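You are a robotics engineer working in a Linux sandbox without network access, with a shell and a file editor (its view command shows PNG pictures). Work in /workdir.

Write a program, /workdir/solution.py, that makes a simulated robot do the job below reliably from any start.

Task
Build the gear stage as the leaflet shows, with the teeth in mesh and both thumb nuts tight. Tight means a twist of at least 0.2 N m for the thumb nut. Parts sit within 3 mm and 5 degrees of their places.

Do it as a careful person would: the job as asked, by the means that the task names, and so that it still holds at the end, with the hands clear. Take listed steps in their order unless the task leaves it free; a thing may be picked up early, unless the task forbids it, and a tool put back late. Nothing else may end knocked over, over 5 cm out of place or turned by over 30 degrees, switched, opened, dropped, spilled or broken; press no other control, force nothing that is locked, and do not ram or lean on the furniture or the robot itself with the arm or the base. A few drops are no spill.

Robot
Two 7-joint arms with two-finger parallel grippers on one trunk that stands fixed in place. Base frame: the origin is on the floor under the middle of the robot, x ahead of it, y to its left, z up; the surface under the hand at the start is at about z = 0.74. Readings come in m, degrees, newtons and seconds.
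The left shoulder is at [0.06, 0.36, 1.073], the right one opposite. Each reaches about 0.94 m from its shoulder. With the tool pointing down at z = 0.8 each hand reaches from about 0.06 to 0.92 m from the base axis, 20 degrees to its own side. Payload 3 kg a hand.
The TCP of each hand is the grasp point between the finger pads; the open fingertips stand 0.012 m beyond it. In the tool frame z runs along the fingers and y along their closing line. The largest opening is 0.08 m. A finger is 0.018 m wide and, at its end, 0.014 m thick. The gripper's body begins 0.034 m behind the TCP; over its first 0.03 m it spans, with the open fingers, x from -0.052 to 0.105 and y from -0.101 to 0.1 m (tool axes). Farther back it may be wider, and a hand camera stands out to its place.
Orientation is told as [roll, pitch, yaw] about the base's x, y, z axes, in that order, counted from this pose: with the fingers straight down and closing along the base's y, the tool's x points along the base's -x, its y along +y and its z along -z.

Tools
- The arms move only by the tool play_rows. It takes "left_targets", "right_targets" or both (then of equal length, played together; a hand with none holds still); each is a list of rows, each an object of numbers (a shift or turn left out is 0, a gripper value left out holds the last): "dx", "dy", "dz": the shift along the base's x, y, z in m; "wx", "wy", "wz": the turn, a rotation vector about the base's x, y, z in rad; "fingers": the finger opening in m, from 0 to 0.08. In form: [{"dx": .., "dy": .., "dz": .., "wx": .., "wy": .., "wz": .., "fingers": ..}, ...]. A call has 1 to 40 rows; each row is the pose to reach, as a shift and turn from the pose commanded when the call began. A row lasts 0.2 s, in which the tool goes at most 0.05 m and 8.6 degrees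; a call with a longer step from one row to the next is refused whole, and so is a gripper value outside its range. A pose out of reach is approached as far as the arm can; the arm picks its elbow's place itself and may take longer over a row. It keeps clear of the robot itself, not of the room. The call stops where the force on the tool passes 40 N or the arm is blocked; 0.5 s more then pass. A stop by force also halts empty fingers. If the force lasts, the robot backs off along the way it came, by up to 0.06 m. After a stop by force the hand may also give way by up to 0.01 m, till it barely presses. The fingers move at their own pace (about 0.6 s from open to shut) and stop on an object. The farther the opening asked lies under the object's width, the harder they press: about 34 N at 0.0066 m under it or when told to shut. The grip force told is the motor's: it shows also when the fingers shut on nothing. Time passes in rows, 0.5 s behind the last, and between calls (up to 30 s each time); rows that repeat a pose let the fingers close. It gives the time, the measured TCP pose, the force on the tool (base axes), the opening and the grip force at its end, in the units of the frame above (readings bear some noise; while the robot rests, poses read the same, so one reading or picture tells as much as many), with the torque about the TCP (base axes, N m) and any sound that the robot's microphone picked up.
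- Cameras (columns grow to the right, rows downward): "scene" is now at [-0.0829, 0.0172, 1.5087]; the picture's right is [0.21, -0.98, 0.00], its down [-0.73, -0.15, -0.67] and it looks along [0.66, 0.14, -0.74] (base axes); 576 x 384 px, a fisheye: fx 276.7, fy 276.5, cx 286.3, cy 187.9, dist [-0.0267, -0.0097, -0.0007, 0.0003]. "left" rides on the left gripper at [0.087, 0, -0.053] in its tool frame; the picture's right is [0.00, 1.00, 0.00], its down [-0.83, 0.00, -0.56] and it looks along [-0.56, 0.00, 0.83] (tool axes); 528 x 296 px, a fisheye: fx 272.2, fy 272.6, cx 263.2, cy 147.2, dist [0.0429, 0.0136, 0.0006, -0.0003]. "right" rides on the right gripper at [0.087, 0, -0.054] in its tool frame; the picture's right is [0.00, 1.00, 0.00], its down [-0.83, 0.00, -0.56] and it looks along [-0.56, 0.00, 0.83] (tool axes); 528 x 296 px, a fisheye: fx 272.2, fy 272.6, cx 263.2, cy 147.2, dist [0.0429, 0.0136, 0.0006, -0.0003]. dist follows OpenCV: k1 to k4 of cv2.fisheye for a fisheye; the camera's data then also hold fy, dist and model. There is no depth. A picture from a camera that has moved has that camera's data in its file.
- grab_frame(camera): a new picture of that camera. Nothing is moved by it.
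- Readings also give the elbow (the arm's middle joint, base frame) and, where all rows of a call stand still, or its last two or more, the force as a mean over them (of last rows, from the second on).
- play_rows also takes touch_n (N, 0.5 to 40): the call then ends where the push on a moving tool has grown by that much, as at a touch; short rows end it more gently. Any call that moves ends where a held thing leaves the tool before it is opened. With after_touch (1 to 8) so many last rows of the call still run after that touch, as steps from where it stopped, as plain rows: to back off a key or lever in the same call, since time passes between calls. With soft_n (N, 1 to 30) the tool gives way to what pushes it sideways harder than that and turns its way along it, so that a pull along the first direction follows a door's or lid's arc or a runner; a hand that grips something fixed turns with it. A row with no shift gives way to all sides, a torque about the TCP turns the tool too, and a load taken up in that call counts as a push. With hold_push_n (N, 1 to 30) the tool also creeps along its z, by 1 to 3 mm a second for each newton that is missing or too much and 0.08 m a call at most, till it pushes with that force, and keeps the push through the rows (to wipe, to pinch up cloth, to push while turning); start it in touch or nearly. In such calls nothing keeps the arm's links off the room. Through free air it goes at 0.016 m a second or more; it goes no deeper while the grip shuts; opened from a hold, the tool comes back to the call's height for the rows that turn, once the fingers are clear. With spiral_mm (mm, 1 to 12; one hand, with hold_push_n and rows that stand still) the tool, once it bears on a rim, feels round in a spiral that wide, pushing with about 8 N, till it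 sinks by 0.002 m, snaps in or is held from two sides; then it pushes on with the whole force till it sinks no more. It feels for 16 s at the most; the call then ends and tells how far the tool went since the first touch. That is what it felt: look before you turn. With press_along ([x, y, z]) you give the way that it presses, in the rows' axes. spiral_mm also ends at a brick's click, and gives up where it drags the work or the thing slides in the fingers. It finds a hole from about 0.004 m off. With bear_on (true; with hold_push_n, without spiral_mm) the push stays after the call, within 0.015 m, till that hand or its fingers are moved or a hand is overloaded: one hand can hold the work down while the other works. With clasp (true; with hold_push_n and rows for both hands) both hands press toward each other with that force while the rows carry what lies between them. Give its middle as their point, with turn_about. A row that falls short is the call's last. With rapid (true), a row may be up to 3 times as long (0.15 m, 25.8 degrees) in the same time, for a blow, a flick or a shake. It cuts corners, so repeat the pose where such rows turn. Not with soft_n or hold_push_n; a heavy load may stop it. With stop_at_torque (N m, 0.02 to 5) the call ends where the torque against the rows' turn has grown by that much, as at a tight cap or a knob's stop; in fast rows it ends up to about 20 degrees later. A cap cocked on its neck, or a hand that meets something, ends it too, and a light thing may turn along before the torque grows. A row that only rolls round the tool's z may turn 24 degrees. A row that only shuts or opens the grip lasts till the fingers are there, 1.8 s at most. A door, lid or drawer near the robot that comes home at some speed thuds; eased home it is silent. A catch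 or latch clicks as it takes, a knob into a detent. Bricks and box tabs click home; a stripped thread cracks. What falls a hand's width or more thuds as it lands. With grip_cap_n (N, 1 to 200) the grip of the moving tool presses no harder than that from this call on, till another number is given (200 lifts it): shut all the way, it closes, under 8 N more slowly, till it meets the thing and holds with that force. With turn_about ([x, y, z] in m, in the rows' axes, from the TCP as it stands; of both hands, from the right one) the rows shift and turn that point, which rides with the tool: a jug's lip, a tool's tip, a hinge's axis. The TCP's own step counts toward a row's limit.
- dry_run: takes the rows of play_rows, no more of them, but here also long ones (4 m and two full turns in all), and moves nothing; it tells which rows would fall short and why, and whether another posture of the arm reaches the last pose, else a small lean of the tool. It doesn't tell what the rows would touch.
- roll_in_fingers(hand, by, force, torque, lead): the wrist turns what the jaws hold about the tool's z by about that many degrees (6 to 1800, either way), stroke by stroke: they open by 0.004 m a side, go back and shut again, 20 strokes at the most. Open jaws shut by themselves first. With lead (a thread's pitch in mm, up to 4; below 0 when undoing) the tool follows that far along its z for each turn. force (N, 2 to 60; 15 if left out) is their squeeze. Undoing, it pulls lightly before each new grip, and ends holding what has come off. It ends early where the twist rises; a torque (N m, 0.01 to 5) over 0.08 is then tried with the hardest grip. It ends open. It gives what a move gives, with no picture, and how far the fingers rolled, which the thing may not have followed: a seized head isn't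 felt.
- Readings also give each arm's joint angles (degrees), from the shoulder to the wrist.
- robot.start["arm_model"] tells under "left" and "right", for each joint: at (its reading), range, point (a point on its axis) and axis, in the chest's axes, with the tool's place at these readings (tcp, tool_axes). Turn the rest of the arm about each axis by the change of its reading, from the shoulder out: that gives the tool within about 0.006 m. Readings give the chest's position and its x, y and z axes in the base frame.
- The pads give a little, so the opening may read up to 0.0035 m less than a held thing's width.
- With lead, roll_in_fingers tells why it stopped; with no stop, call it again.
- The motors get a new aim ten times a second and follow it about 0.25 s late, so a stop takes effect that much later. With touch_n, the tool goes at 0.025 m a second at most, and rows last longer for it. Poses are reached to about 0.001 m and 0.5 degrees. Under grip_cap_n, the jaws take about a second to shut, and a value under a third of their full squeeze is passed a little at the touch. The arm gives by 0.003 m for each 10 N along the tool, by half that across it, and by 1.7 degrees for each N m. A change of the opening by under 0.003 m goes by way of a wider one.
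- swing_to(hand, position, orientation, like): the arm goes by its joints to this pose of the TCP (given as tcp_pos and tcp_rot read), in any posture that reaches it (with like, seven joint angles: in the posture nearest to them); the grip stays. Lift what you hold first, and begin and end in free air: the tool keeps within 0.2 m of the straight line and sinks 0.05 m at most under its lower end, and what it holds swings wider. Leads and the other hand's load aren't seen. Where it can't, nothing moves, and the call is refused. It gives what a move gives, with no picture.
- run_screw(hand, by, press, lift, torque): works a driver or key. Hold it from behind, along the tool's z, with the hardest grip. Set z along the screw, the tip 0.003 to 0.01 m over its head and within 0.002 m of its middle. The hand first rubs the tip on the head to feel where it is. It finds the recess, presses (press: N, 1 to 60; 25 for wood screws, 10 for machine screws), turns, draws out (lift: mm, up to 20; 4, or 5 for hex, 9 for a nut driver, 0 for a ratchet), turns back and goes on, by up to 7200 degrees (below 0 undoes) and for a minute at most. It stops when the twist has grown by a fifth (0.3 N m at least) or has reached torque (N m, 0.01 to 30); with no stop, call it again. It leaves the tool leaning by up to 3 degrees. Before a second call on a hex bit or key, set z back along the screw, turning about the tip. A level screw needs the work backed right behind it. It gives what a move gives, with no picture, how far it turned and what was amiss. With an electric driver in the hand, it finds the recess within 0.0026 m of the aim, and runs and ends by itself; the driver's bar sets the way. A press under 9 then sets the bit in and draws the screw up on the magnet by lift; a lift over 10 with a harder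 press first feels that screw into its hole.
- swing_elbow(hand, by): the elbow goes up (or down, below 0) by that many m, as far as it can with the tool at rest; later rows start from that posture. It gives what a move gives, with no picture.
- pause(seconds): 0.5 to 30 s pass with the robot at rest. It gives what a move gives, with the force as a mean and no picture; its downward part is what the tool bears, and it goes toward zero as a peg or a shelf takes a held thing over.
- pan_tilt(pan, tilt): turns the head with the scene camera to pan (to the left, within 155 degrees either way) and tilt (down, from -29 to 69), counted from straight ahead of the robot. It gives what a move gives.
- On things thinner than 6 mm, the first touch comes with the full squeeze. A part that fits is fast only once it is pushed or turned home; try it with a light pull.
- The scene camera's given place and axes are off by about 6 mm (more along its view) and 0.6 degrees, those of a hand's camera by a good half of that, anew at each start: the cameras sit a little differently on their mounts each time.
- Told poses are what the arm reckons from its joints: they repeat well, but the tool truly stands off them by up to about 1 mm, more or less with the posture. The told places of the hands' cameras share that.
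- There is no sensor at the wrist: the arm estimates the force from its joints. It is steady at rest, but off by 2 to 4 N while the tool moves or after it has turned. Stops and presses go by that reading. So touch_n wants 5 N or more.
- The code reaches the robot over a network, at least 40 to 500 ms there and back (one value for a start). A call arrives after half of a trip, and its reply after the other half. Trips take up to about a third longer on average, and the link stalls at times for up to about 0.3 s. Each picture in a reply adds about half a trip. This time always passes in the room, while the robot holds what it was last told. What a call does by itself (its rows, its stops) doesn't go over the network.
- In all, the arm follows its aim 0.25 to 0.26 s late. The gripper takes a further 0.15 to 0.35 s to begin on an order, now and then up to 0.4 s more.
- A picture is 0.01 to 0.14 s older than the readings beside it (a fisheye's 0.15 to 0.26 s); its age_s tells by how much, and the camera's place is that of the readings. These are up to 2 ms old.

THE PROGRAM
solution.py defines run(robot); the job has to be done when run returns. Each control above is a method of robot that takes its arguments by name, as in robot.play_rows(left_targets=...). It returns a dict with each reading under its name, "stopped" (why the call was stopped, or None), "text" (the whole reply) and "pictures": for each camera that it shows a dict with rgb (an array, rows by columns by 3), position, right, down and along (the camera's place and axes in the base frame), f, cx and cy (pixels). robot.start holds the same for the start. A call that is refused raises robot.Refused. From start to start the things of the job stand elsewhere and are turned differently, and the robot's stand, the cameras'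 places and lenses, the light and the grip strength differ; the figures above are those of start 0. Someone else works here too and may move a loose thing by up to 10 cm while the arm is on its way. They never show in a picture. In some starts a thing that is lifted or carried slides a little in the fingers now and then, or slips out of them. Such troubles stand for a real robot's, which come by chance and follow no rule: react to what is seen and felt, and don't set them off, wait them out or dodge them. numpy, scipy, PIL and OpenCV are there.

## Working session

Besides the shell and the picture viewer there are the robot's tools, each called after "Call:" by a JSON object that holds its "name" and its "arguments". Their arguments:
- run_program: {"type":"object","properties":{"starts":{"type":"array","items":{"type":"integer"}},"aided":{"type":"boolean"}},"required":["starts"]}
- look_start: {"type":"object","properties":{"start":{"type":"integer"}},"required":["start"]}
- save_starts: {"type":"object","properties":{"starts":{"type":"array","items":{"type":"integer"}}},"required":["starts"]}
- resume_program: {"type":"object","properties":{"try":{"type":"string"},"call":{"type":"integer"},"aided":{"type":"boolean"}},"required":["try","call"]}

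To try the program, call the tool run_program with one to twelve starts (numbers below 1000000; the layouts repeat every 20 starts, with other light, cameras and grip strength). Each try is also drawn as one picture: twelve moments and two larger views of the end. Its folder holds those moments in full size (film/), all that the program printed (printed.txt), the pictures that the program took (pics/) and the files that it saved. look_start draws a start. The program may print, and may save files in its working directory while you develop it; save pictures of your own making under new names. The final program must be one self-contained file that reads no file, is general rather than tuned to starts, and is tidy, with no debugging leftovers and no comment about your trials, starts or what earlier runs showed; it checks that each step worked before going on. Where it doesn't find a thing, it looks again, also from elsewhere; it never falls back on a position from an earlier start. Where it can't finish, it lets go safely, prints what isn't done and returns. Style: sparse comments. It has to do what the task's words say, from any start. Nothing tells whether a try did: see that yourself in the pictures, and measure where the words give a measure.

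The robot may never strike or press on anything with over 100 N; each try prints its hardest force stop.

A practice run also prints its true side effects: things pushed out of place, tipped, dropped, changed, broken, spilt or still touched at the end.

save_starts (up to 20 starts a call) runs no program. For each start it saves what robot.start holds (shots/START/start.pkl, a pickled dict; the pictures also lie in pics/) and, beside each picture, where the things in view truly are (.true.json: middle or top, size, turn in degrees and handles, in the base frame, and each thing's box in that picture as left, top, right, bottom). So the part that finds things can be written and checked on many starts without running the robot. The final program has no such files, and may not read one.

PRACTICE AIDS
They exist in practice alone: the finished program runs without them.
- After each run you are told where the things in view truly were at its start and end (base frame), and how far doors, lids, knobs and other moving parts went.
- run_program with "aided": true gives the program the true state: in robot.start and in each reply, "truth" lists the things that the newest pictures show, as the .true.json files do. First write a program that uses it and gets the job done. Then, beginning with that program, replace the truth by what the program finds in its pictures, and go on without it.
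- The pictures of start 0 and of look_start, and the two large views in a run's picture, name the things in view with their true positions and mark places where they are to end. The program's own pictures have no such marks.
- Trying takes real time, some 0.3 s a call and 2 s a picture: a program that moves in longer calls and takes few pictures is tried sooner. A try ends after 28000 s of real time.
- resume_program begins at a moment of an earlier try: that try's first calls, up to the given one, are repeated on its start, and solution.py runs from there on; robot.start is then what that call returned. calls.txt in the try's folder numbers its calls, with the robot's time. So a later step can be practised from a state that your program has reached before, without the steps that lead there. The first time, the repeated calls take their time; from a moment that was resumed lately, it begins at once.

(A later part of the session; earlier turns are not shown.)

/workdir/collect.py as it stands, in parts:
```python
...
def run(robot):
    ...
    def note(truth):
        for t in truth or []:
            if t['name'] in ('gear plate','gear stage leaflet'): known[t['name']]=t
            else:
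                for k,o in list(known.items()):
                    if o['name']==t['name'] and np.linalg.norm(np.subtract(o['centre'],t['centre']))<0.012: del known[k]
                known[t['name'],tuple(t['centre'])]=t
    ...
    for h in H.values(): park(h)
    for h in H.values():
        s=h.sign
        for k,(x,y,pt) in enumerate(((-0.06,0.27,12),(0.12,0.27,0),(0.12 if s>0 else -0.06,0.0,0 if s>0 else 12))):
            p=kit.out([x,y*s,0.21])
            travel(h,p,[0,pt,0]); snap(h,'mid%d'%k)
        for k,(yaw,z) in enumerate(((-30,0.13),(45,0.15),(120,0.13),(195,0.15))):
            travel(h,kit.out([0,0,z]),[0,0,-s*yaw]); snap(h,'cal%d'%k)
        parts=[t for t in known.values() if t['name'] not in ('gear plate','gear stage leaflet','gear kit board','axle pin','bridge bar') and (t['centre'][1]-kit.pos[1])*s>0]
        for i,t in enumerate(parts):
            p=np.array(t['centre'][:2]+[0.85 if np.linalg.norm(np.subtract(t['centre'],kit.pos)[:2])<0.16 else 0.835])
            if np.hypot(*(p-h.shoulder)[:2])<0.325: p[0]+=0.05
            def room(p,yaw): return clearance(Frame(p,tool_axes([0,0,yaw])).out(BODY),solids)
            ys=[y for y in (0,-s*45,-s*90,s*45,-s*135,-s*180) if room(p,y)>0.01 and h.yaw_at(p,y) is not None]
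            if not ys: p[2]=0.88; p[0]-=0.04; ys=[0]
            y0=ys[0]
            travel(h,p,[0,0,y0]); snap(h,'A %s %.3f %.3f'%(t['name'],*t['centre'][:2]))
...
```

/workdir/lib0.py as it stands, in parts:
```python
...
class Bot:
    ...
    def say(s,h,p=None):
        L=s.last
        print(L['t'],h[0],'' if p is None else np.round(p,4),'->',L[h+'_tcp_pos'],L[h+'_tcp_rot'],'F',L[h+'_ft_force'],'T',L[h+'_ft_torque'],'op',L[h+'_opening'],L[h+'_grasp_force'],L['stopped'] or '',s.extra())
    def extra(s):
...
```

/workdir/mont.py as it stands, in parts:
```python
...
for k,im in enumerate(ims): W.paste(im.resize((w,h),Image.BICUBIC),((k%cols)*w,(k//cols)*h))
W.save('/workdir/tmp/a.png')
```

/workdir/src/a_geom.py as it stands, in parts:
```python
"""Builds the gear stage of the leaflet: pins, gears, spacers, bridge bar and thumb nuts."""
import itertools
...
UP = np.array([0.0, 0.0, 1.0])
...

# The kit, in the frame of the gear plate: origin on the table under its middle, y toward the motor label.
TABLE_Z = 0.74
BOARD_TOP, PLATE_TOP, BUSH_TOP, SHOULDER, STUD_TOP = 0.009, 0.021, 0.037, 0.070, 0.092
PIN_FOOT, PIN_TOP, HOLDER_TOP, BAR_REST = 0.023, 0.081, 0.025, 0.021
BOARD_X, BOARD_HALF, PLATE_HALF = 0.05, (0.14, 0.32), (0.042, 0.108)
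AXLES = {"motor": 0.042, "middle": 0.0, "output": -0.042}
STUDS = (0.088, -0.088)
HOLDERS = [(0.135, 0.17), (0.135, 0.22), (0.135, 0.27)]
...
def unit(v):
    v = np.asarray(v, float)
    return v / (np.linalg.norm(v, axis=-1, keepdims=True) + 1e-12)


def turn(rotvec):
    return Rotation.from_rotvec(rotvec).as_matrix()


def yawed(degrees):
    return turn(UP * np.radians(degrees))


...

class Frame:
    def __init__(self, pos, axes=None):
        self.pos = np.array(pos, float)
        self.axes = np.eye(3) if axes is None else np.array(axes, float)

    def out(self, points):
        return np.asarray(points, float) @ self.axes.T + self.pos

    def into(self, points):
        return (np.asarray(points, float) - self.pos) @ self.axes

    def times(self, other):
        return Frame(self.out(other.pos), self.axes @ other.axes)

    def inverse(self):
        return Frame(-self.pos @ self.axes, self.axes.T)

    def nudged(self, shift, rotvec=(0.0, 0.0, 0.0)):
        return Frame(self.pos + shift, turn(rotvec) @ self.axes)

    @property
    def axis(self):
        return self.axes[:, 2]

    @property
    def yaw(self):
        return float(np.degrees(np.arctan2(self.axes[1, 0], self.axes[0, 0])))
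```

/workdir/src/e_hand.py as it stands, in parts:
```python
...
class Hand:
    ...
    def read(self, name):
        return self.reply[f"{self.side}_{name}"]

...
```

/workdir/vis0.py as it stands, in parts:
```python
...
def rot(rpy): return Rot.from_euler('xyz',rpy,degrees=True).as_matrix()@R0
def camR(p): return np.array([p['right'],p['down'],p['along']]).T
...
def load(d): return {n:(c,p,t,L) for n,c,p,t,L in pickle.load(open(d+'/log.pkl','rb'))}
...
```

```bash
cd /workdir
cat > /tmp/t.py <<'E'
import pickle,numpy as np,glob,sys
sys.path.insert(0,'/workdir')
from vis0 import *
offs=[];Rs=[]
for d in sorted(glob.glob('runs/0[01][089]_start*')):
    L=pickle.load(open(d+'/log.pkl','rb'))
    for side in('left','right'):
        A=[];b=[];RR=[]
        for n,s,p,t,r in L:
            if s!=side: continue
            R=rot(r[s+'_tcp_rot']); RR.append(R.T@camR(p))
            A.append(np.hstack([R,np.eye(3)])); b.append(p['position']-np.array(r[s+'_tcp_pos']))
        A=np.vstack(A);b=np.hstack(b); 
        A2=A[:,:5]; x=np.linalg.lstsq(A2,b,rcond=None)[0]
        m=Rot.from_matrix(RR); mm=m.mean()
        print(d[-2:],side[0],(x*1e3).round(2),'res',(np.std(A2@x-b)*1e3).round(2),mm.as_euler('xyz',degrees=True).round(2),np.degrees((m*mm.inv()).magnitude()).max().round(2))
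E
python3 /tmp/t.py | head -16
```

```text
20 l [ 8.660e+01  3.000e-02 -5.344e+01 -4.800e-01 -1.000e-02] res 0.32 [-3.422e+01 -3.000e-02  9.004e+01] 0.29
20 r [ 8.664e+01 -2.000e-02 -5.368e+01 -4.400e-01 -1.080e+00] res 0.28 [-3.423e+01  3.000e-02  9.004e+01] 0.24
22 l [ 8.677e+01  1.000e-02 -5.338e+01  3.900e-01 -3.400e-01] res 0.24 [-3.419e+01  1.000e-02  9.006e+01] 0.22
22 r [ 8.664e+01  2.000e-02 -5.368e+01  9.700e-01  5.800e-01] res 0.26 [-3.423e+01  5.000e-02  9.005e+01] 0.26
21 l [ 8.664e+01 -6.000e-02 -5.339e+01  2.300e-01  3.400e-01] res 0.27 [-34.21   0.    89.98] 0.23
21 r [ 86.66   0.1  -53.63  -0.34   0.7 ] res 0.24 [-34.24   0.    89.99] 0.26
23 l [ 8.663e+01 -5.000e-02 -5.337e+01 -1.500e-01 -2.400e-01] res 0.24 [-3.420e+01 -3.000e-02  9.007e+01] 0.29
23 r [ 8.655e+01 -3.000e-02 -5.366e+01  6.200e-01 -8.400e-01] res 0.23 [-3.420e+01  1.000e-02  9.007e+01] 0.17
24 l [ 8.667e+01 -1.000e-02 -5.343e+01  3.000e-01  1.000e-01] res 0.37 [-3.418e+01 -2.000e-02  8.992e+01] 0.29
24 r [ 8.658e+01 -1.000e-02 -5.370e+01  6.100e-01  5.400e-01] res 0.3 [-3.423e+01  7.000e-02  8.996e+01] 0.31
25 l [ 86.56  -0.14 -53.47   0.28  -0.18] res 0.22 [-3.423e+01 -5.000e-02  8.999e+01] 0.24
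25 r [ 8.652e+01 -1.000e-02 -5.363e+01  8.800e-01 -1.300e-01] res 0.22 [-3.417e+01 -1.000e-02  8.999e+01] 0.15
26 l [ 8.668e+01 -6.000e-02 -5.346e+01  2.900e-01  3.600e-01] res 0.24 [-3.417e+01 -4.000e-02  9.001e+01] 0.25
26 r [ 86.58   0.   -53.66  -0.29   0.71] res 0.18 [-3.417e+01  2.000e-02  9.000e+01] 0.16
27 l [ 8.649e+01 -7.000e-02 -5.341e+01  6.000e-02  4.100e-01] res 0.21 [-34.22  -0.    90.04] 0.28
27 r [ 8.666e+01  6.000e-02 -5.364e+01 -8.600e-01  1.800e-01] res 0.29 [-34.22  -0.    90.05] 0.18
```

```bash
cd /workdir && python3 - <<'E'
import re
s=open('src/a_geom.py').read()
old=s[s.index('class Frame:'):]
new='''class Frame:
    """A place with axes, or a stack of them."""

    def __init__(self, pos, axes=np.eye(3)):
        self.pos, self.axes = np.array(pos, float), np.array(axes, float)

    def __getitem__(self, index):
        return Frame(self.pos[index], self.axes[index])

    def out(self, points):
        moved = np.asarray(points, float) @ self.axes.swapaxes(-1, -2)
        return moved + (self.pos if self.pos.ndim == 1 else self.pos[:, None])

    def into(self, points):
        return (np.asarray(points, float) - self.pos) @ self.axes

    def times(self, other):
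        return Frame(self.pos + (self.axes @ other.pos[..., None])[..., 0], self.axes @ other.axes)

    def inverse(self):
        back = self.axes.swapaxes(-1, -2)
        return Frame(-(back @ self.pos[..., None])[..., 0], back)

    def nudged(self, change):
        """Shifted and turned by (x, y, z, rotation vector), both along the outer axes."""
        change = np.asarray(change, float)
        return Frame(self.pos + change[..., :3], turn(change[..., 3:6]) @ self.axes)

    @property
    def axis(self):
        return self.axes[..., 2]

    @property
    def yaw(self):
        return float(np.degrees(np.arctan2(self.axes[1, 0], self.axes[0, 0])))
'''
s=s.replace(old,new)
s=s.replace('''    return turn(UP * np.radians(degrees))''','''    return turn(np.multiply.outer(np.radians(degrees), UP))''')
open('src/a_geom.py','w').write(s)
E
cat > src/b_view.py <<'E'


class View:
    """A hand camera's picture, straightened, with the direction of its edges as doubled angles."""

    FOCAL, SIZE = 300.0, (840, 480)
    CENTRE = np.array(SIZE) / 2

    def __init__(self, picture, eye, tcp, opening):
        axes = np.column_stack([picture[k] for k in ("right", "down", "along")])
        self.eye, self.tool = eye, Frame(tcp, Rotation.from_matrix(axes @ eye.told.axes.T).as_matrix())
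        self.image = cv2.remap(picture["rgb"], *eye.maps, cv2.INTER_CUBIC, borderMode=cv2.BORDER_REPLICATE)
        self.fingers = self.cover(eye.mount.inverse(), finger_hulls(opening), 4)
        self.fields = {}

    @property
    def camera(self):
        return self.tool.times(self.eye.mount)

    def pixels(self, local):
        return local[..., :2] / np.maximum(local[..., 2:], 0.01) * self.FOCAL + self.CENTRE

    def cover(self, frame, hulls, grow=0):
        """The pixels that convex sets of points hide; the frame leads from their axes to the camera's."""
        mask = np.zeros(self.SIZE[::-1], np.uint8)
        for points in hulls:
            local = frame.out(points)
            if (local[:, 2] > 0.01).sum() > 2:
                outline = cv2.convexHull(np.round(self.pixels(local[local[:, 2] > 0.01])).astype(np.int32))
                cv2.fillConvexPoly(mask, outline, 1)
        return cv2.dilate(mask, np.ones((2 * grow + 1,) * 2, np.uint8)) > 0

    def field(self, blur):
        if blur not in self.fields:
            self.fields[blur] = cv2.GaussianBlur(self.field(0), (0, 0), blur) if blur else self.edges()
        return self.fields[blur]

    def edges(self):
        smooth = cv2.GaussianBlur(np.float32(self.image), (0, 0), 0.8)
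        gx, gy = cv2.Scharr(smooth, -1, 1, 0) / 32, cv2.Scharr(smooth, -1, 0, 1) / 32
        xx, yy, xy = (gx * gx).sum(2), (gy * gy).sum(2), (gx * gy).sum(2)
        energy = xx + yy
        floor = NOISE * np.median(energy[self.eye.inside]) + FLOOR
        seen = np.float32(self.eye.inside & ~self.fingers)
        scale = seen / (cv2.GaussianBlur(cv2.dilate(energy, np.ones((3, 3))), (0, 0), 1.0) + floor)
        return np.dstack([(yy - xx) * scale, -2 * xy * scale, energy * scale, seen])


NOISE, FLOOR = 6.0, 3.0


class Eye:
    """A hand camera's lens, and its mount in the tool frame as told and as found."""

    def __init__(self, picture):
        self.told = self.mount = Frame(CAMERA_PLACE, Rotation.from_euler("xz", (-34.2, 90), degrees=True).as_matrix())
        lens = np.array([[picture["f"], 0, picture["cx"]], [0, picture["fy"], picture["cy"]], [0, 0, 1]])
        plain = np.array([[View.FOCAL, 0, View.CENTRE[0]], [0, View.FOCAL, View.CENTRE[1]], [0, 0, 1]])
        self.maps = cv2.fisheye.initUndistortRectifyMap(lens, np.array(picture["dist"], float), np.eye(3), plain,
                                                        View.SIZE, cv2.CV_32FC1)
        height, width = picture["rgb"].shape[:2]
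        self.inside = (np.abs(self.maps[0] - width / 2) < width / 2 - 3) & (np.abs(self.maps[1] - height / 2) < height / 2 - 3)


def finger_hulls(opening):
    a = opening / 2
    tip = corners((-0.009, a, -0.01), (0.009, a + 0.0145, 0.012))
    root = np.vstack([corners((-0.0105, a + 0.002, -0.012), (0.0105, a + 0.017, 0.0)),
                      corners((-0.0105, a + 0.006, -0.037), (0.0105, a + 0.03, -0.03))])
    return [points * (1, side, 1) for points in (tip, root) for side in (1, -1)]


def corners(low, high):
    return np.array(list(itertools.product(*zip(low, high))), float)


def lookup(image, pixels):
    return cv2.remap(image, np.float32(pixels), None, cv2.INTER_LINEAR)


class Outline:
    """Short pieces of a thing's edges, each between two faces; a fold in a round wall shows only as its contour."""

    def __init__(self, *pieces):
        self.middle, self.along, self.first, self.second, self.round = (np.float32(np.concatenate(c)) for c in zip(*pieces))

    def agreement(self, view, frames, blur, camera=None):
        """For each frame, the length in pixels of the edges that the view bears out, and of all it should show."""
        local = (camera or view.camera).inverse().times(frames)
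        axes, eye = np.float32(local.axes.swapaxes(1, 2)), np.float32(local.inverse().pos)
        first, second = (eye @ n.T > (n * self.middle).sum(1) for n in (self.first, self.second))
        shown = np.where(self.round > 0, first ^ second, first | second)
        middle, along = self.middle @ axes + np.float32(local.pos[:, None]), self.along @ axes
        depth = np.maximum(middle[..., 2], 0.01)
        x, y = middle[..., 0] / depth, middle[..., 1] / depth
        dx, dy = along[..., 0] - x * along[..., 2], along[..., 1] - y * along[..., 2]
        found = lookup(view.field(blur), np.dstack([x, y]) * np.float32(view.FOCAL) + np.float32(view.CENTRE))
        square = dx * dx + dy * dy + 1e-12
        length = shown * np.sqrt(square) * (view.FOCAL / depth)
        match = (found[..., 0] * (dx * dx - dy * dy) + found[..., 1] * 2 * dx * dy) / square
        return (length * match).sum(1), (length * found[..., 3]).sum(1)


def loop(polygon, z, face, outward=1, piece=0.004, walls=None):
    """The edge where a level face (facing up for 1, down for -1) meets the wall round an anticlockwise polygon."""
    a = np.column_stack([polygon, np.full(len(polygon), z)])
    side = np.roll(a, -1, 0) - a
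    count = np.ceil(np.linalg.norm(side, axis=1) / piece).astype(int)
    index = np.repeat(np.arange(len(a)), count)
    share = np.concatenate([(np.arange(n) + 0.5) / n for n in count])[:, None]
    middle, along = a[index] + side[index] * share, side[index] / count[index, None]
    wall = unit(middle * (1, 1, 0)) if walls == "round" else unit(np.cross(along, UP))
    flat = np.tile(UP * face, (len(index), 1))
    return middle, along, flat, wall if outward > 0 else flat, np.zeros(len(index))


def contour(radius, bottom, top, xy=(0, 0), sides=20, piece=0.005):
    count = int(np.ceil((top - bottom) / piece))
    angle, z = (g.ravel() for g in np.meshgrid(np.arange(sides) * 2 * np.pi / sides, (np.arange(count) + 0.5) / count))
    spoke = [np.column_stack([np.cos(angle + d), np.sin(angle + d), 0 * angle]) for d in (0, np.pi / sides, -np.pi / sides)]
    middle = spoke[0] * radius + np.column_stack([0 * z + xy[0], 0 * z + xy[1], bottom + z * (top - bottom)])
    return middle, np.tile(UP * (top - bottom) / count, (len(z), 1)), spoke[1], spoke[2], np.ones(len(z))


def circle(radius, xy=(0, 0), sides=20):
    angle = np.arange(sides) * 2 * np.pi / sides
    return np.column_stack([np.cos(angle), np.sin(angle)]) * radius / np.cos(np.pi / sides) + xy


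def rectangle(half, xy=(0, 0)):
    return np.array([(1, 1), (-1, 1), (-1, -1), (1, -1)]) * half[:2] + xy


def climb(score, spread, rounds=25, crowd=48, start=None):
    """The parameters with the best score, found by an evolution strategy that adapts its covariance."""
    spread = np.asarray(spread, float)
    random = np.random.default_rng(1)
    mean, shape = np.zeros(len(spread)) if start is None else np.array(start, float), np.eye(len(spread))
    weights = np.log(crowd // 4 + 0.5) - np.log(np.arange(1, crowd // 4 + 1))
    weights /= weights.sum()
    for _ in range(rounds):
        steps = random.standard_normal((crowd // 2, len(spread))) @ np.linalg.cholesky(shape).T
        steps = np.vstack([steps, -steps])
        best = steps[np.argsort(-score(mean + steps * spread))[:len(weights)]]
        mean = mean + weights @ best * spread
        shape = 0.6 * shape + 0.4 * (best.T * weights) @ best + 1e-12 * np.eye(len(spread))
    return mean, float(score(mean[None])[0])
E
sed -i 's/^TOOL_DOWN = .*/&\nCAMERA_PLACE = (0.0866, 0.0, -0.0535)/' src/a_geom.py
cat > dev.py <<'E'
import glob,pickle,time,sys,os,json
src=''.join(open(f).read() for f in sorted(glob.glob('/workdir/src/*.py')))
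exec(compile(src,'ALL','exec'),globals())
np.set_printoptions(precision=2,suppress=True,linewidth=160)
DIRS={int(d.split('start')[1]):d for d in sorted(glob.glob('/workdir/runs/008_*')+glob.glob('/workdir/runs/009_*')+glob.glob('/workdir/runs/010_*'))}
NAMES={'brass pinion':'pinion','thumb nut':'nut','axle pin':'pin','bridge bar':'bar'}
class Log:
    def __init__(s,k,mounts=True):
        s.k=k; s.L=pickle.load(open(DIRS[k]+'/log.pkl','rb')); s.eyes={}; s.c={}
        for n,side,p,t,r in s.L: s.eyes.setdefault(side,None); s.eyes[side]=s.eyes[side] or Eye(p)
        s.truth={}
        for n,side,p,t,r in s.L:
            for o in t or []:
                if o['name'] in('gear plate','gear stage leaflet'): s.truth.setdefault(o['name'],o)
        s.kit=Frame(s.truth['gear plate']['centre'][:2]+[0.74])
        lf=s.truth['gear stage leaflet']; A=yawed(lf['yaw']+90); s.leaf=Frame(np.array(lf['centre'][:2]+[0.74])-0.0965*A[:,0],A)
        s.kits={}
        f='/workdir/tmp/cal%d.pkl'%k
        if mounts and os.path.exists(f):
            for side,(m,kit) in pickle.load(open(f,'rb')).items(): s.eyes[side].mount=Frame(*m); s.kits[side]=Frame(*kit)
    def view(s,i):
        if i not in s.c:
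            n,side,p,t,r=s.L[i]; v=View(p,s.eyes[side],r[side+'_tcp_pos'],r[side+'_opening']); v.name,v.side,v.truth,v.r,v.p=n,side,t,r,p; s.c[i]=v
        return s.c[i]
    def views(s,pre,side=None): return [s.view(i) for i,l in enumerate(s.L) if l[0].startswith(pre) and side in(None,l[1])]
def draw(v,items,centre=None,half=None,z=3,camera=None):
    cam=camera or v.camera
    im=cv2.resize(v.image,None,fx=z,fy=z,interpolation=cv2.INTER_CUBIC)
    for o,f,*col in items:
        loc=cam.inverse().times(f); e=loc.inverse().pos
        a,b=(((e-o.middle)*n).sum(1)>0 for n in(o.first,o.second)); sh=np.where(o.round>0,a^b,a|b)
        for u in (v.pixels(loc.out(o.middle[sh]))+0.5)*z-0.5:
            if np.abs(u).max()<1e4: cv2.circle(im,tuple(np.round(u*8).astype(int)),8 if z>1 else 4,col[0] if col else (0,255,0),-1,cv2.LINE_AA,3)
    if centre is not None:
        c=(v.pixels(cam.into(centre))*z).astype(int); h=int(half*z); im=cv2.copyMakeBorder(im,h,h,h,h,0); c=np.clip(c,0,np.array(v.SIZE)*z-1); im=im[c[1]:c[1]+2*h,c[0]:c[0]+2*h]
    return np.ascontiguousarray(im[::-1,::-1])
def sheet(ims,cols,f='/workdir/tmp/a.png'):
    ims=list(ims)
    while len(ims)%cols: ims.append(ims[0]*0)
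    cv2.imwrite(f,np.vstack([np.hstack(ims[i:i+cols]) for i in range(0,len(ims),cols)])[...,::-1])
def label(im,t): return cv2.putText(im,t,(3,14),0,0.45,(255,255,0),1,cv2.LINE_AA)
E
cat > /tmp/t.py <<'E'
import sys; sys.path.insert(0,'/workdir')
from dev import *
G=Log(23); v=G.views('cal0','left')[0]
t=time.time(); F=v.field(0); print(time.time()-t)
im=v.image.copy(); im[v.fingers]//=2
e=np.uint8(np.clip(F[...,2],0,1)*255)
sheet([im[::-1,::-1],np.dstack([e]*3)[::-1,::-1]]+[x for v in G.views('A thumb','right') for x in (v.image[::-1,::-1],np.dstack([np.uint8(np.clip(v.field(0)[...,2],0,1)*255)]*3)[::-1,::-1])],2)
E
python3 /tmp/t.py
```

```text
0.04362368583679199
```

View /workdir/tmp/a.png

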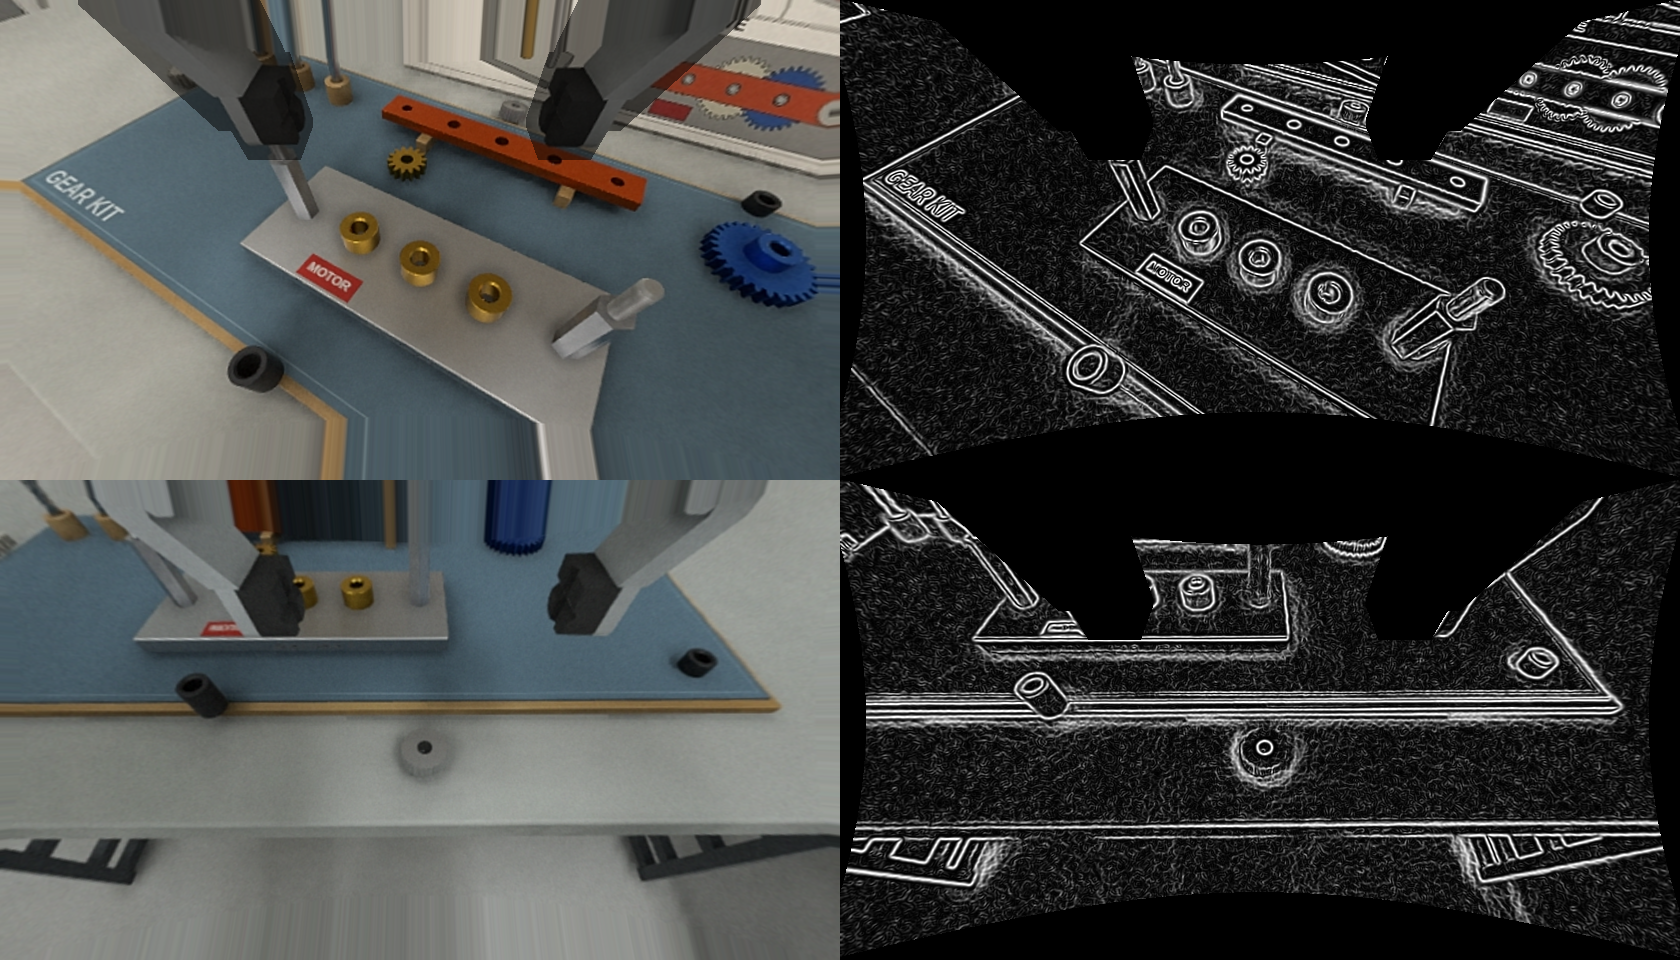

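```bash
cd /workdir && cat > /tmp/t.py <<'E'
import sys; sys.path.insert(0,'/workdir')
from dev import *
PL=Outline(loop(rectangle(PLATE_HALF),PLATE_TOP,1,piece=0.006),
  *[loop(circle(0.011,(0,y)),BUSH_TOP,1) for y in AXLES.values()],*[contour(0.011,PLATE_TOP+0.003,BUSH_TOP,(0,y)) for y in AXLES.values()])
def calib(vs,kit,model,tilt=True):
    eye=vs[0].eye
    sig=np.array([3e-3]*3+[6e-3]*3+[0.01,0.01,1e-6]+[3e-3 if tilt else 1e-6]*2+[0.02])
    def mk(blur):
        def score(p):
            m=eye.told.nudged(p[:,:6]); k=kit.nudged(p[:,6:])
            a,b=np.sum([model.agreement(v,k,blur,v.tool.times(m)) for v in vs],0)
            return a/(b+200)-1e-4*((p/sig)**2).sum(1)
        return score
    p,s=climb(mk(4),sig*[1,1,1,1,1,1,.3,.3,1,1,1,.3],15,64)
    p,s=climb(mk(1.5),sig*0.3*[1,1,1,1,1,1,.3,.3,1,1,1,.3],15,64,p)
    p,s=climb(mk(0),sig*0.15*[1,1,1,1,1,1,.3,.3,1,1,1,.3],40,64,p)
    return p,s
for k in (23,24,25,27):
    G=Log(k,False)
    for side in('left','right'):
      for tilt in(0,1):
        t=time.time(); vs=G.views('cal',side); p,s=calib(vs,G.kit,PL,tilt)
        print(k,side[0],'mount',p[:3]*1e3,np.degrees(p[3:6]),'kit',p[6:8]*1e3,np.degrees(p[9:]),round(s,3),round(time.time()-t,1))
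      G.eyes[side].mount=G.eyes[side].told.nudged(p[:6]); G.kits[side]=G.kit.nudged(p[6:])
    pickle.dump({s:((G.eyes[s].mount.pos,G.eyes[s].mount.axes),(G.kits[s].pos,G.kits[s].axes)) for s in G.kits},open('tmp/cal%d.pkl'%k,'wb'))
G=Log(23)
sheet([draw(v,[(PL,G.kits[v.side])],G.kit.out([0,0,.03]),170,2) for v in G.views('cal','left')],2)
E
python3 /tmp/t.py
```

```text
23 l mount [-1.89  2.03  2.35] [0.44 0.18 0.09] kit [0.51 0.81] [-0.    0.   -0.19] 0.675 0.5
23 l mount [-1.71  2.08  2.39] [0.41 0.13 0.19] kit [0.5  0.84] [-0.05  0.01 -0.3 ] 0.675 0.2
23 r mount [-7.47  2.71  3.11] [-0.1   0.15  0.48] kit [ 0.13 -0.15] [-0.    0.   -0.14] 0.694 0.4
23 r mount [-7.25  2.64  3.27] [-0.05  0.07  0.29] kit [ 0.11 -0.24] [0.08 0.06 0.1 ] 0.695 0.2
24 l mount [-0.21 -2.88  3.5 ] [0.02 0.18 0.14] kit [-0.38 -0.74] [-0.    0.    0.05] 0.682 0.5
24 l mount [-0.16 -3.01  3.54] [0.03 0.17 0.03] kit [-0.43 -0.73] [-0.12  0.13  0.16] 0.682 0.2
24 r mount [ 2.46  1.54 -5.32] [0.25 0.6  0.15] kit [-0.19  0.42] [-0.   -0.   -0.31] 0.708 0.4
24 r mount [ 2.6   1.29 -5.27] [0.22 0.56 0.06] kit [-0.18  0.42] [ 0.06 -0.05 -0.21] 0.71 0.2
25 l mount [-2.7  -0.25 -0.63] [0.06 0.34 0.27] kit [ 0.27 -0.03] [-0.   -0.   -0.29] 0.668 0.4
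25 l mount [-2.59 -1.6  -0.49] [-0.08  0.3  -0.3 ] kit [ 0.19 -0.05] [0.01 0.25 0.23] 0.67 0.2
25 r mount [-2.07  0.64 -2.26] [-0.27  0.26 -0.15] kit [ 0.17 -0.46] [-0.   -0.   -0.53] 0.708 0.4
25 r mount [-2.17  0.51 -2.27] [-0.31  0.28 -0.16] kit [ 0.15 -0.44] [-0.01  0.14 -0.54] 0.709 0.2
27 l mount [-3.12  4.49  3.46] [-0.25 -0.14  0.02] kit [-0.26  0.14] [-0.    0.   -0.21] 0.684 0.4
27 l mount [-2.82  4.15  3.53] [-0.27 -0.23 -0.14] kit [-0.26  0.1 ] [ 0.15  0.05 -0.06] 0.687 0.2
27 r mount [0.   1.68 3.38] [-0.13  0.23  0.14] kit [ 0.06 -0.02] [-0.   0.  -0.3] 0.662 0.4
27 r mount [0.19 1.72 3.4 ] [-0.12  0.19  0.16] kit [ 0.1  -0.03] [ 0.02 -0.24 -0.33] 0.664 0.2
```

View /workdir/tmp/a.png

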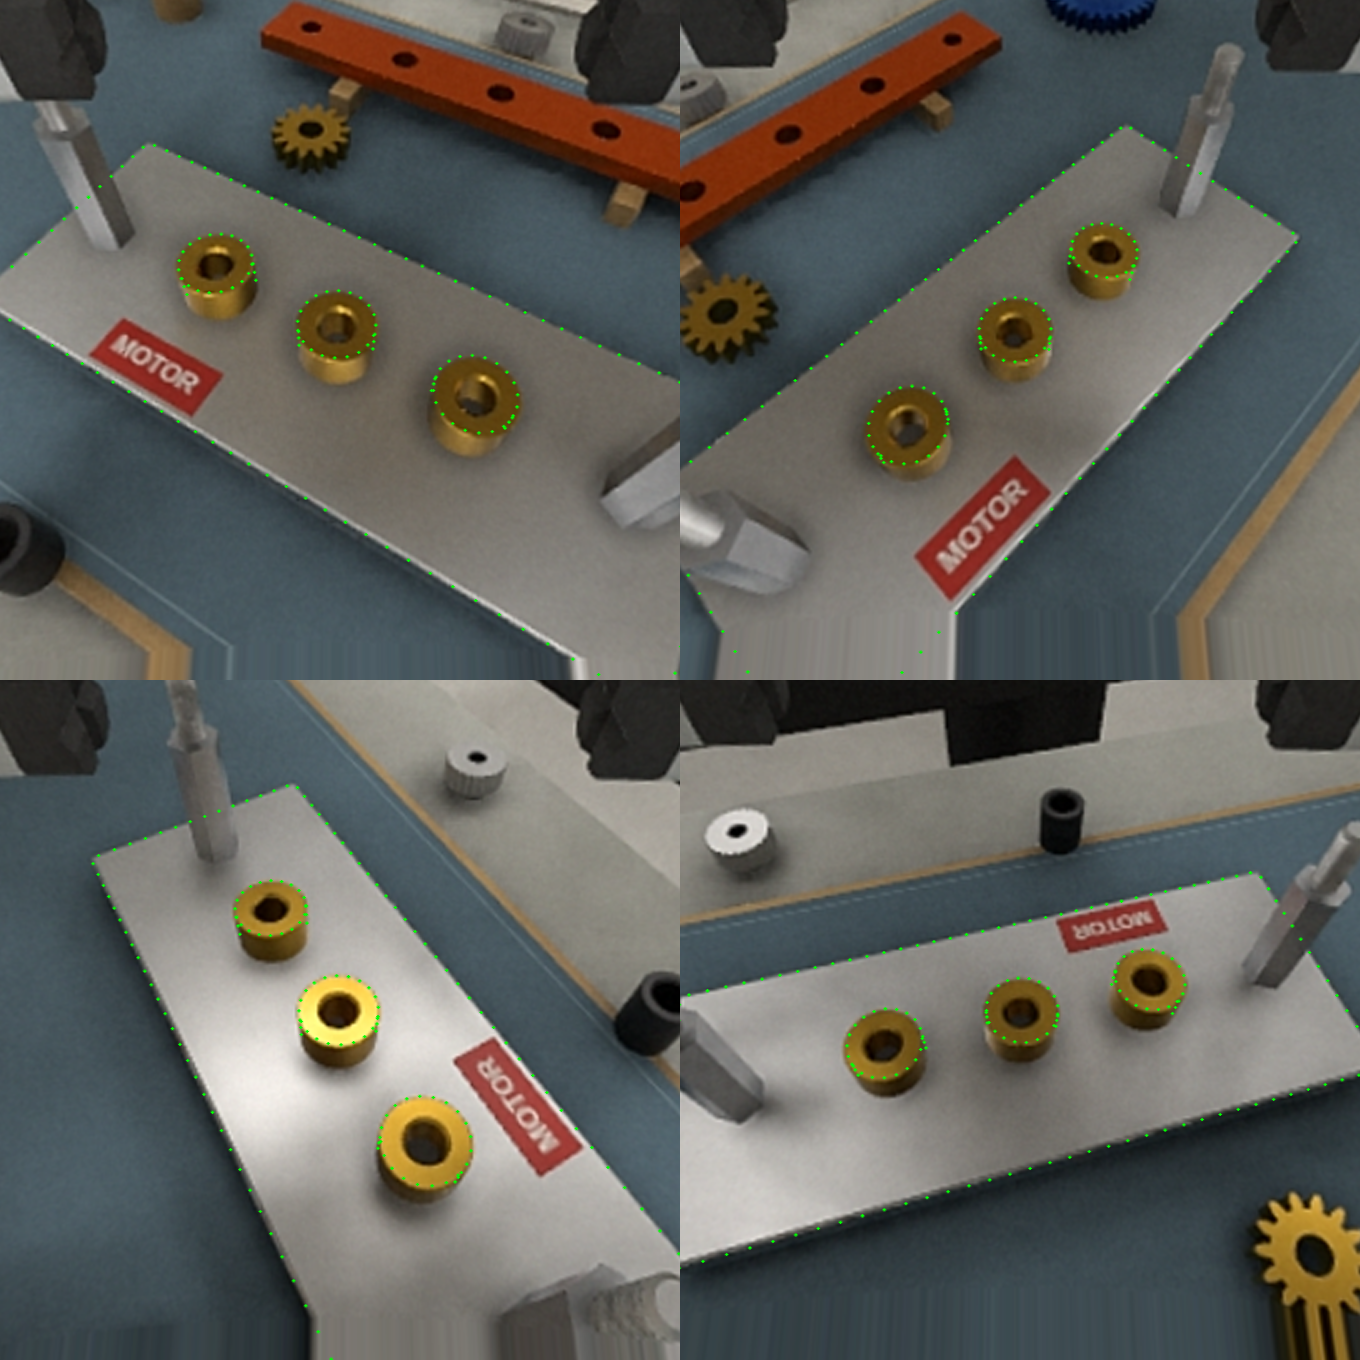

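```bash
cd /workdir && cat >> dev.py <<'E'
def ortho(v,frame,z,x0,x1,y0,y1,res):
    xs=np.arange(x1,x0,-res); ys=np.arange(y1,y0,-res)
    X=np.stack(np.broadcast_arrays(xs[:,None],ys[None,:],z),-1)
    uv=np.float32(v.pixels(v.camera.into(frame.out(X))))
    return cv2.remap(v.image,uv,None,cv2.INTER_CUBIC), lookup(v.field(0),uv)[...,3]
def gridded(im,x0,x1,y0,y1,res,step=0.01):
    o=im.copy()
    for x in np.arange(np.ceil(x0/step),np.floor(x1/step)+1):
        r=int(round((x1-x*step)/res)); cv2.line(o,(0,r),(im.shape[1],r),(0,255,0),1); cv2.putText(im,'%d'%round(x*step*1e3),(2,r-2),0,0.4,(255,255,0))
    for y in np.arange(np.ceil(y0/step),np.floor(y1/step)+1):
        c=int(round((y1-y*step)/res)); cv2.line(o,(c,0),(c,im.shape[0]),(0,255,0),1); cv2.putText(im,'%d'%round(y*step*1e3),(c+2,12),0,0.4,(255,255,0))
    return cv2.addWeighted(im,.8,o,.2,0)
E
cat > /tmp/t.py <<'E'
import sys; sys.path.insert(0,'/workdir')
from dev import *
Gs=[Log(k) for k in(23,24,25,27)]
def mean(pre,z,box,res):
    ims=[];ws=[]
    for G in Gs:
        for v in G.views(pre):
            im,w=ortho(v,G.kits[v.side],z,*box,res); ims.append(np.where(w[...,None]>0.9,im,np.nan).astype('f4'))
    return gridded(np.uint8(np.nan_to_num(np.nanmedian(ims,0))),*box,res)
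import warnings; warnings.simplefilter('ignore')
a=mean('cal',PLATE_TOP,(-0.05,0.0,0.0,0.12),0.0002)
b=mean(('mid','high'),BOARD_TOP,(-0.10,-0.05,0.21,0.33),0.0002)
c=mean('cal',BUSH_TOP,(-0.025,0.025,-0.06,0.06),0.0002)
d=mean(('mid','A'),BAR_REST+0.008,(0.105,0.155,0.0,0.12),0.0002)
e=mean(('mid','A','pre'),BAR_REST,(0.095,0.165,0.0,0.12),0.0002)[:350]
f=mean(('pre','held','mid'),HOLDER_TOP,(0.1,0.17,0.15,0.27),0.0002)[:350]
H=[x[:250,:600] for x in(a,b,c,d)]
cv2.imwrite('tmp/a.png',np.vstack([np.hstack(H[:2]),np.hstack(H[2:]),np.hstack([e[:,:600],f[:,:600]])])[...,::-1])
E
python3 /tmp/t.py
```

```text
(no output)
```

View /workdir/tmp/a.png

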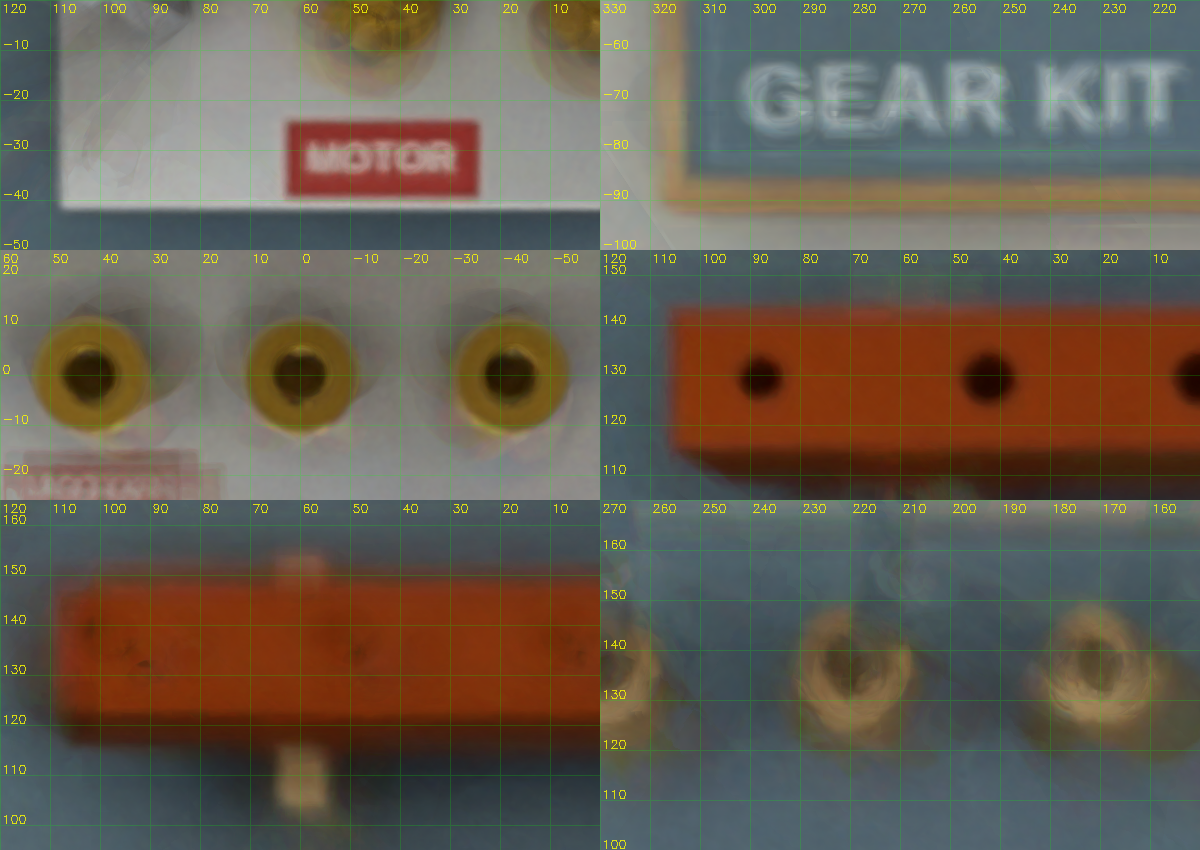

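```bash
cd /workdir && cat > /tmp/t.py <<'E'
import sys; sys.path.insert(0,'/workdir')
from dev import *
def kitmodel(g):
    return Outline(loop(rectangle(g[0:2]),PLATE_TOP,1,piece=0.008),loop(rectangle(g[2:4],g[4:6]),PLATE_TOP,1),
      loop(rectangle(g[6:8],(BOARD_X,0)),BOARD_TOP,1,piece=0.03),
      *[loop(circle(g[8],(0,y)),g[9],1) for y in AXLES.values()],*[contour(g[8],PLATE_TOP+0.003,BUSH_TOP,(0,y)) for y in AXLES.values()])
g=np.array([42,108,7.5,19.2,-31.8,43.2,135.5,315.5,11,37])*1e-3
def calib(vs,kit,model):
    eye=vs[0].eye
    sig=np.array([4e-3]*3+[7e-3]*3+[3e-3,3e-3,1e-6,1e-6,1e-6,0.01])
    def mk(blur):
        def score(p):
            m=eye.told.nudged(p[:,:6]); k=kit.nudged(p[:,6:])
            a,b=np.sum([model.agreement(v,k,blur,v.tool.times(m)) for v in vs],0)
            return a/(b+200)-1e-4*((p/sig)**2).sum(1)
        return score
    p,s=climb(mk(4),sig,15,64)
    p,s=climb(mk(1.5),sig*0.3,15,64,p)
    p,s=climb(mk(0),sig*0.15,40,64,p)
    return p,s
Gs=[Log(k,False) for k in (23,24,25,27,30,32)]
for it in range(3):
    M=kitmodel(g)
    for G in Gs:
        for side in('left','right'):
            vs=G.views(('cal','mid'),side); p,s=calib(vs,G.kit,M)
            if it==2: print(G.k,side[0],'mount',p[:3]*1e3,np.degrees(p[3:6]),'kit',p[6:8]*1e3,np.degrees(p[11:]),round(s,3))
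            G.eyes[side].mount=G.eyes[side].told.nudged(p[:6]); G.kits[side]=G.kit.nudged(p[6:])
        pickle.dump({s:((G.eyes[s].mount.pos,G.eyes[s].mount.axes),(G.kits[s].pos,G.kits[s].axes)) for s in G.kits},open('tmp/cal%d.pkl'%G.k,'wb'))
    def tot(M,pre=('cal','mid')):
        a,b=np.sum([M.agreement(v,G.kits[v.side].nudged(np.zeros((1,6))),0) for G in Gs for v in G.views(pre)],0); return (a/b)[0]
    for i in range(len(g)):
        ds=np.arange(-4,5)*2e-4; sc=[tot(kitmodel(g+np.eye(len(g))[i]*d)) for d in ds]; g[i]+=ds[np.argmax(sc)]
    print(g*1e3,max(sc))
for top in np.arange(23,33):
    print(top,[round(tot(Outline(*[loop(circle(r*1e-3,xy),top*1e-3,1) for xy in HOLDERS]),('mid','pins','A','held')),2) for r in(10,10.5,11,11.5,12)])
for a in range(0,60,10):
    hexa=lambda r,y:np.array([(r*np.cos(t),y+r*np.sin(t)) for t in np.radians(a+np.arange(6)*60)])
    print(a,[round(tot(Outline(*[loop(hexa(r*1e-3,y),SHOULDER,1) for y in STUDS]),('cal','held')),2) for r in(6.5,7,7.5,8,8.5)])
E
python3 /tmp/t.py
```

```text
[ 42.2 108.6   7.7  19.2 -31.8  43.4 134.7 314.9  11.2  36.4] 0.6376656
[ 42.2 108.6   7.7  19.2 -31.8  43.6 134.5 314.7  11.2  36.6] 0.66975516
23 l mount [-0.65  0.67  2.28] [ 0.23 -0.17 -0.35] kit [0.51 0.53] [0.17] 0.679
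23 r mount [-6.48  3.2   2.96] [ 0.02 -0.12  0.52] kit [ 0.25 -0.24] [-0.13] 0.699
24 l mount [ 1.33 -3.41  3.34] [-0.13 -0.21  0.17] kit [-0.39 -0.89] [-0.04] 0.658
24 r mount [ 4.21  2.02 -5.  ] [ 0.42  0.1  -0.05] kit [-0.15  0.5 ] [-0.11] 0.697
25 l mount [-1.62 -0.98 -1.36] [ 0.01  0.11 -0.08] kit [ 0.34 -0.08] [0.04] 0.652
25 r mount [-0.87  0.56 -3.09] [-0.13  0.02 -0.49] kit [ 0.31 -0.12] [-0.11] 0.689
27 l mount [-1.93  4.73  3.1 ] [-0.13 -0.44 -0.04] kit [-0.16  0.15] [-0.09] 0.651
27 r mount [1.89 2.77 3.56] [ 0.24 -0.32 -0.01] kit [0.05 0.02] [-0.06] 0.637
30 l mount [ 0.33 -1.95  0.06] [-0.47 -0.14 -0.4 ] kit [ 0.2 -0.4] [0.28] 0.58
30 r mount [-4.67 -2.61  4.57] [0.48 0.05 0.11] kit [ 0.02 -0.2 ] [-0.04] 0.656
32 l mount [-1.64 -1.59 -4.13] [ 0.24 -0.26 -0.12] kit [ 0.26 -0.92] [-0.06] 0.627
32 r mount [ 0.7  -3.81 -3.51] [ 0.29 -0.24 -0.12] kit [-0.11 -0.35] [-0.11] 0.713
[ 42.  108.6   7.5  19.2 -31.8  43.6 134.3 314.5  11.2  36.6] 0.6754046
23 [np.float32(0.07), np.float32(0.07), np.float32(0.07), np.float32(0.08), np.float32(0.1)]
24 [np.float32(0.08), np.float32(0.09), np.float32(0.09), np.float32(0.1), np.float32(0.12)]
25 [np.float32(0.1), np.float32(0.11), np.float32(0.12), np.float32(0.14), np.float32(0.15)]
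26 [np.float32(0.13), np.float32(0.15), np.float32(0.17), np.float32(0.19), np.float32(0.2)]
27 [np.float32(0.15), np.float32(0.18), np.float32(0.22), np.float32(0.26), np.float32(0.28)]
28 [np.float32(0.14), np.float32(0.2), np.float32(0.27), np.float32(0.33), np.float32(0.37)]
29 [np.float32(0.09), np.float32(0.17), np.float32(0.27), np.float32(0.36), np.float32(0.41)]
30 [np.float32(0.1), np.float32(0.16), np.float32(0.23), np.float32(0.29), np.float32(0.33)]
31 [np.float32(0.15), np.float32(0.17), np.float32(0.19), np.float32(0.21), np.float32(0.22)]
32 [np.float32(0.17), np.float32(0.17), np.float32(0.17), np.float32(0.16), np.float32(0.15)]
0 [np.float32(-0.02), np.float32(0.07), np.float32(0.15), np.float32(0.18), np.float32(0.16)]
10 [np.float32(-0.02), np.float32(0.04), np.float32(0.1), np.float32(0.14), np.float32(0.12)]
20 [np.float32(-0.04), np.float32(-0.0), np.float32(0.04), np.float32(0.07), np.float32(0.07)]
30 [np.float32(-0.05), np.float32(-0.0), np.float32(0.04), np.float32(0.07), np.float32(0.05)]
40 [np.float32(-0.04), np.float32(-0.0), np.float32(0.05), np.float32(0.08), np.float32(0.07)]
50 [np.float32(-0.03), np.float32(0.03), np.float32(0.1), np.float32(0.13), np.float32(0.13)]
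```

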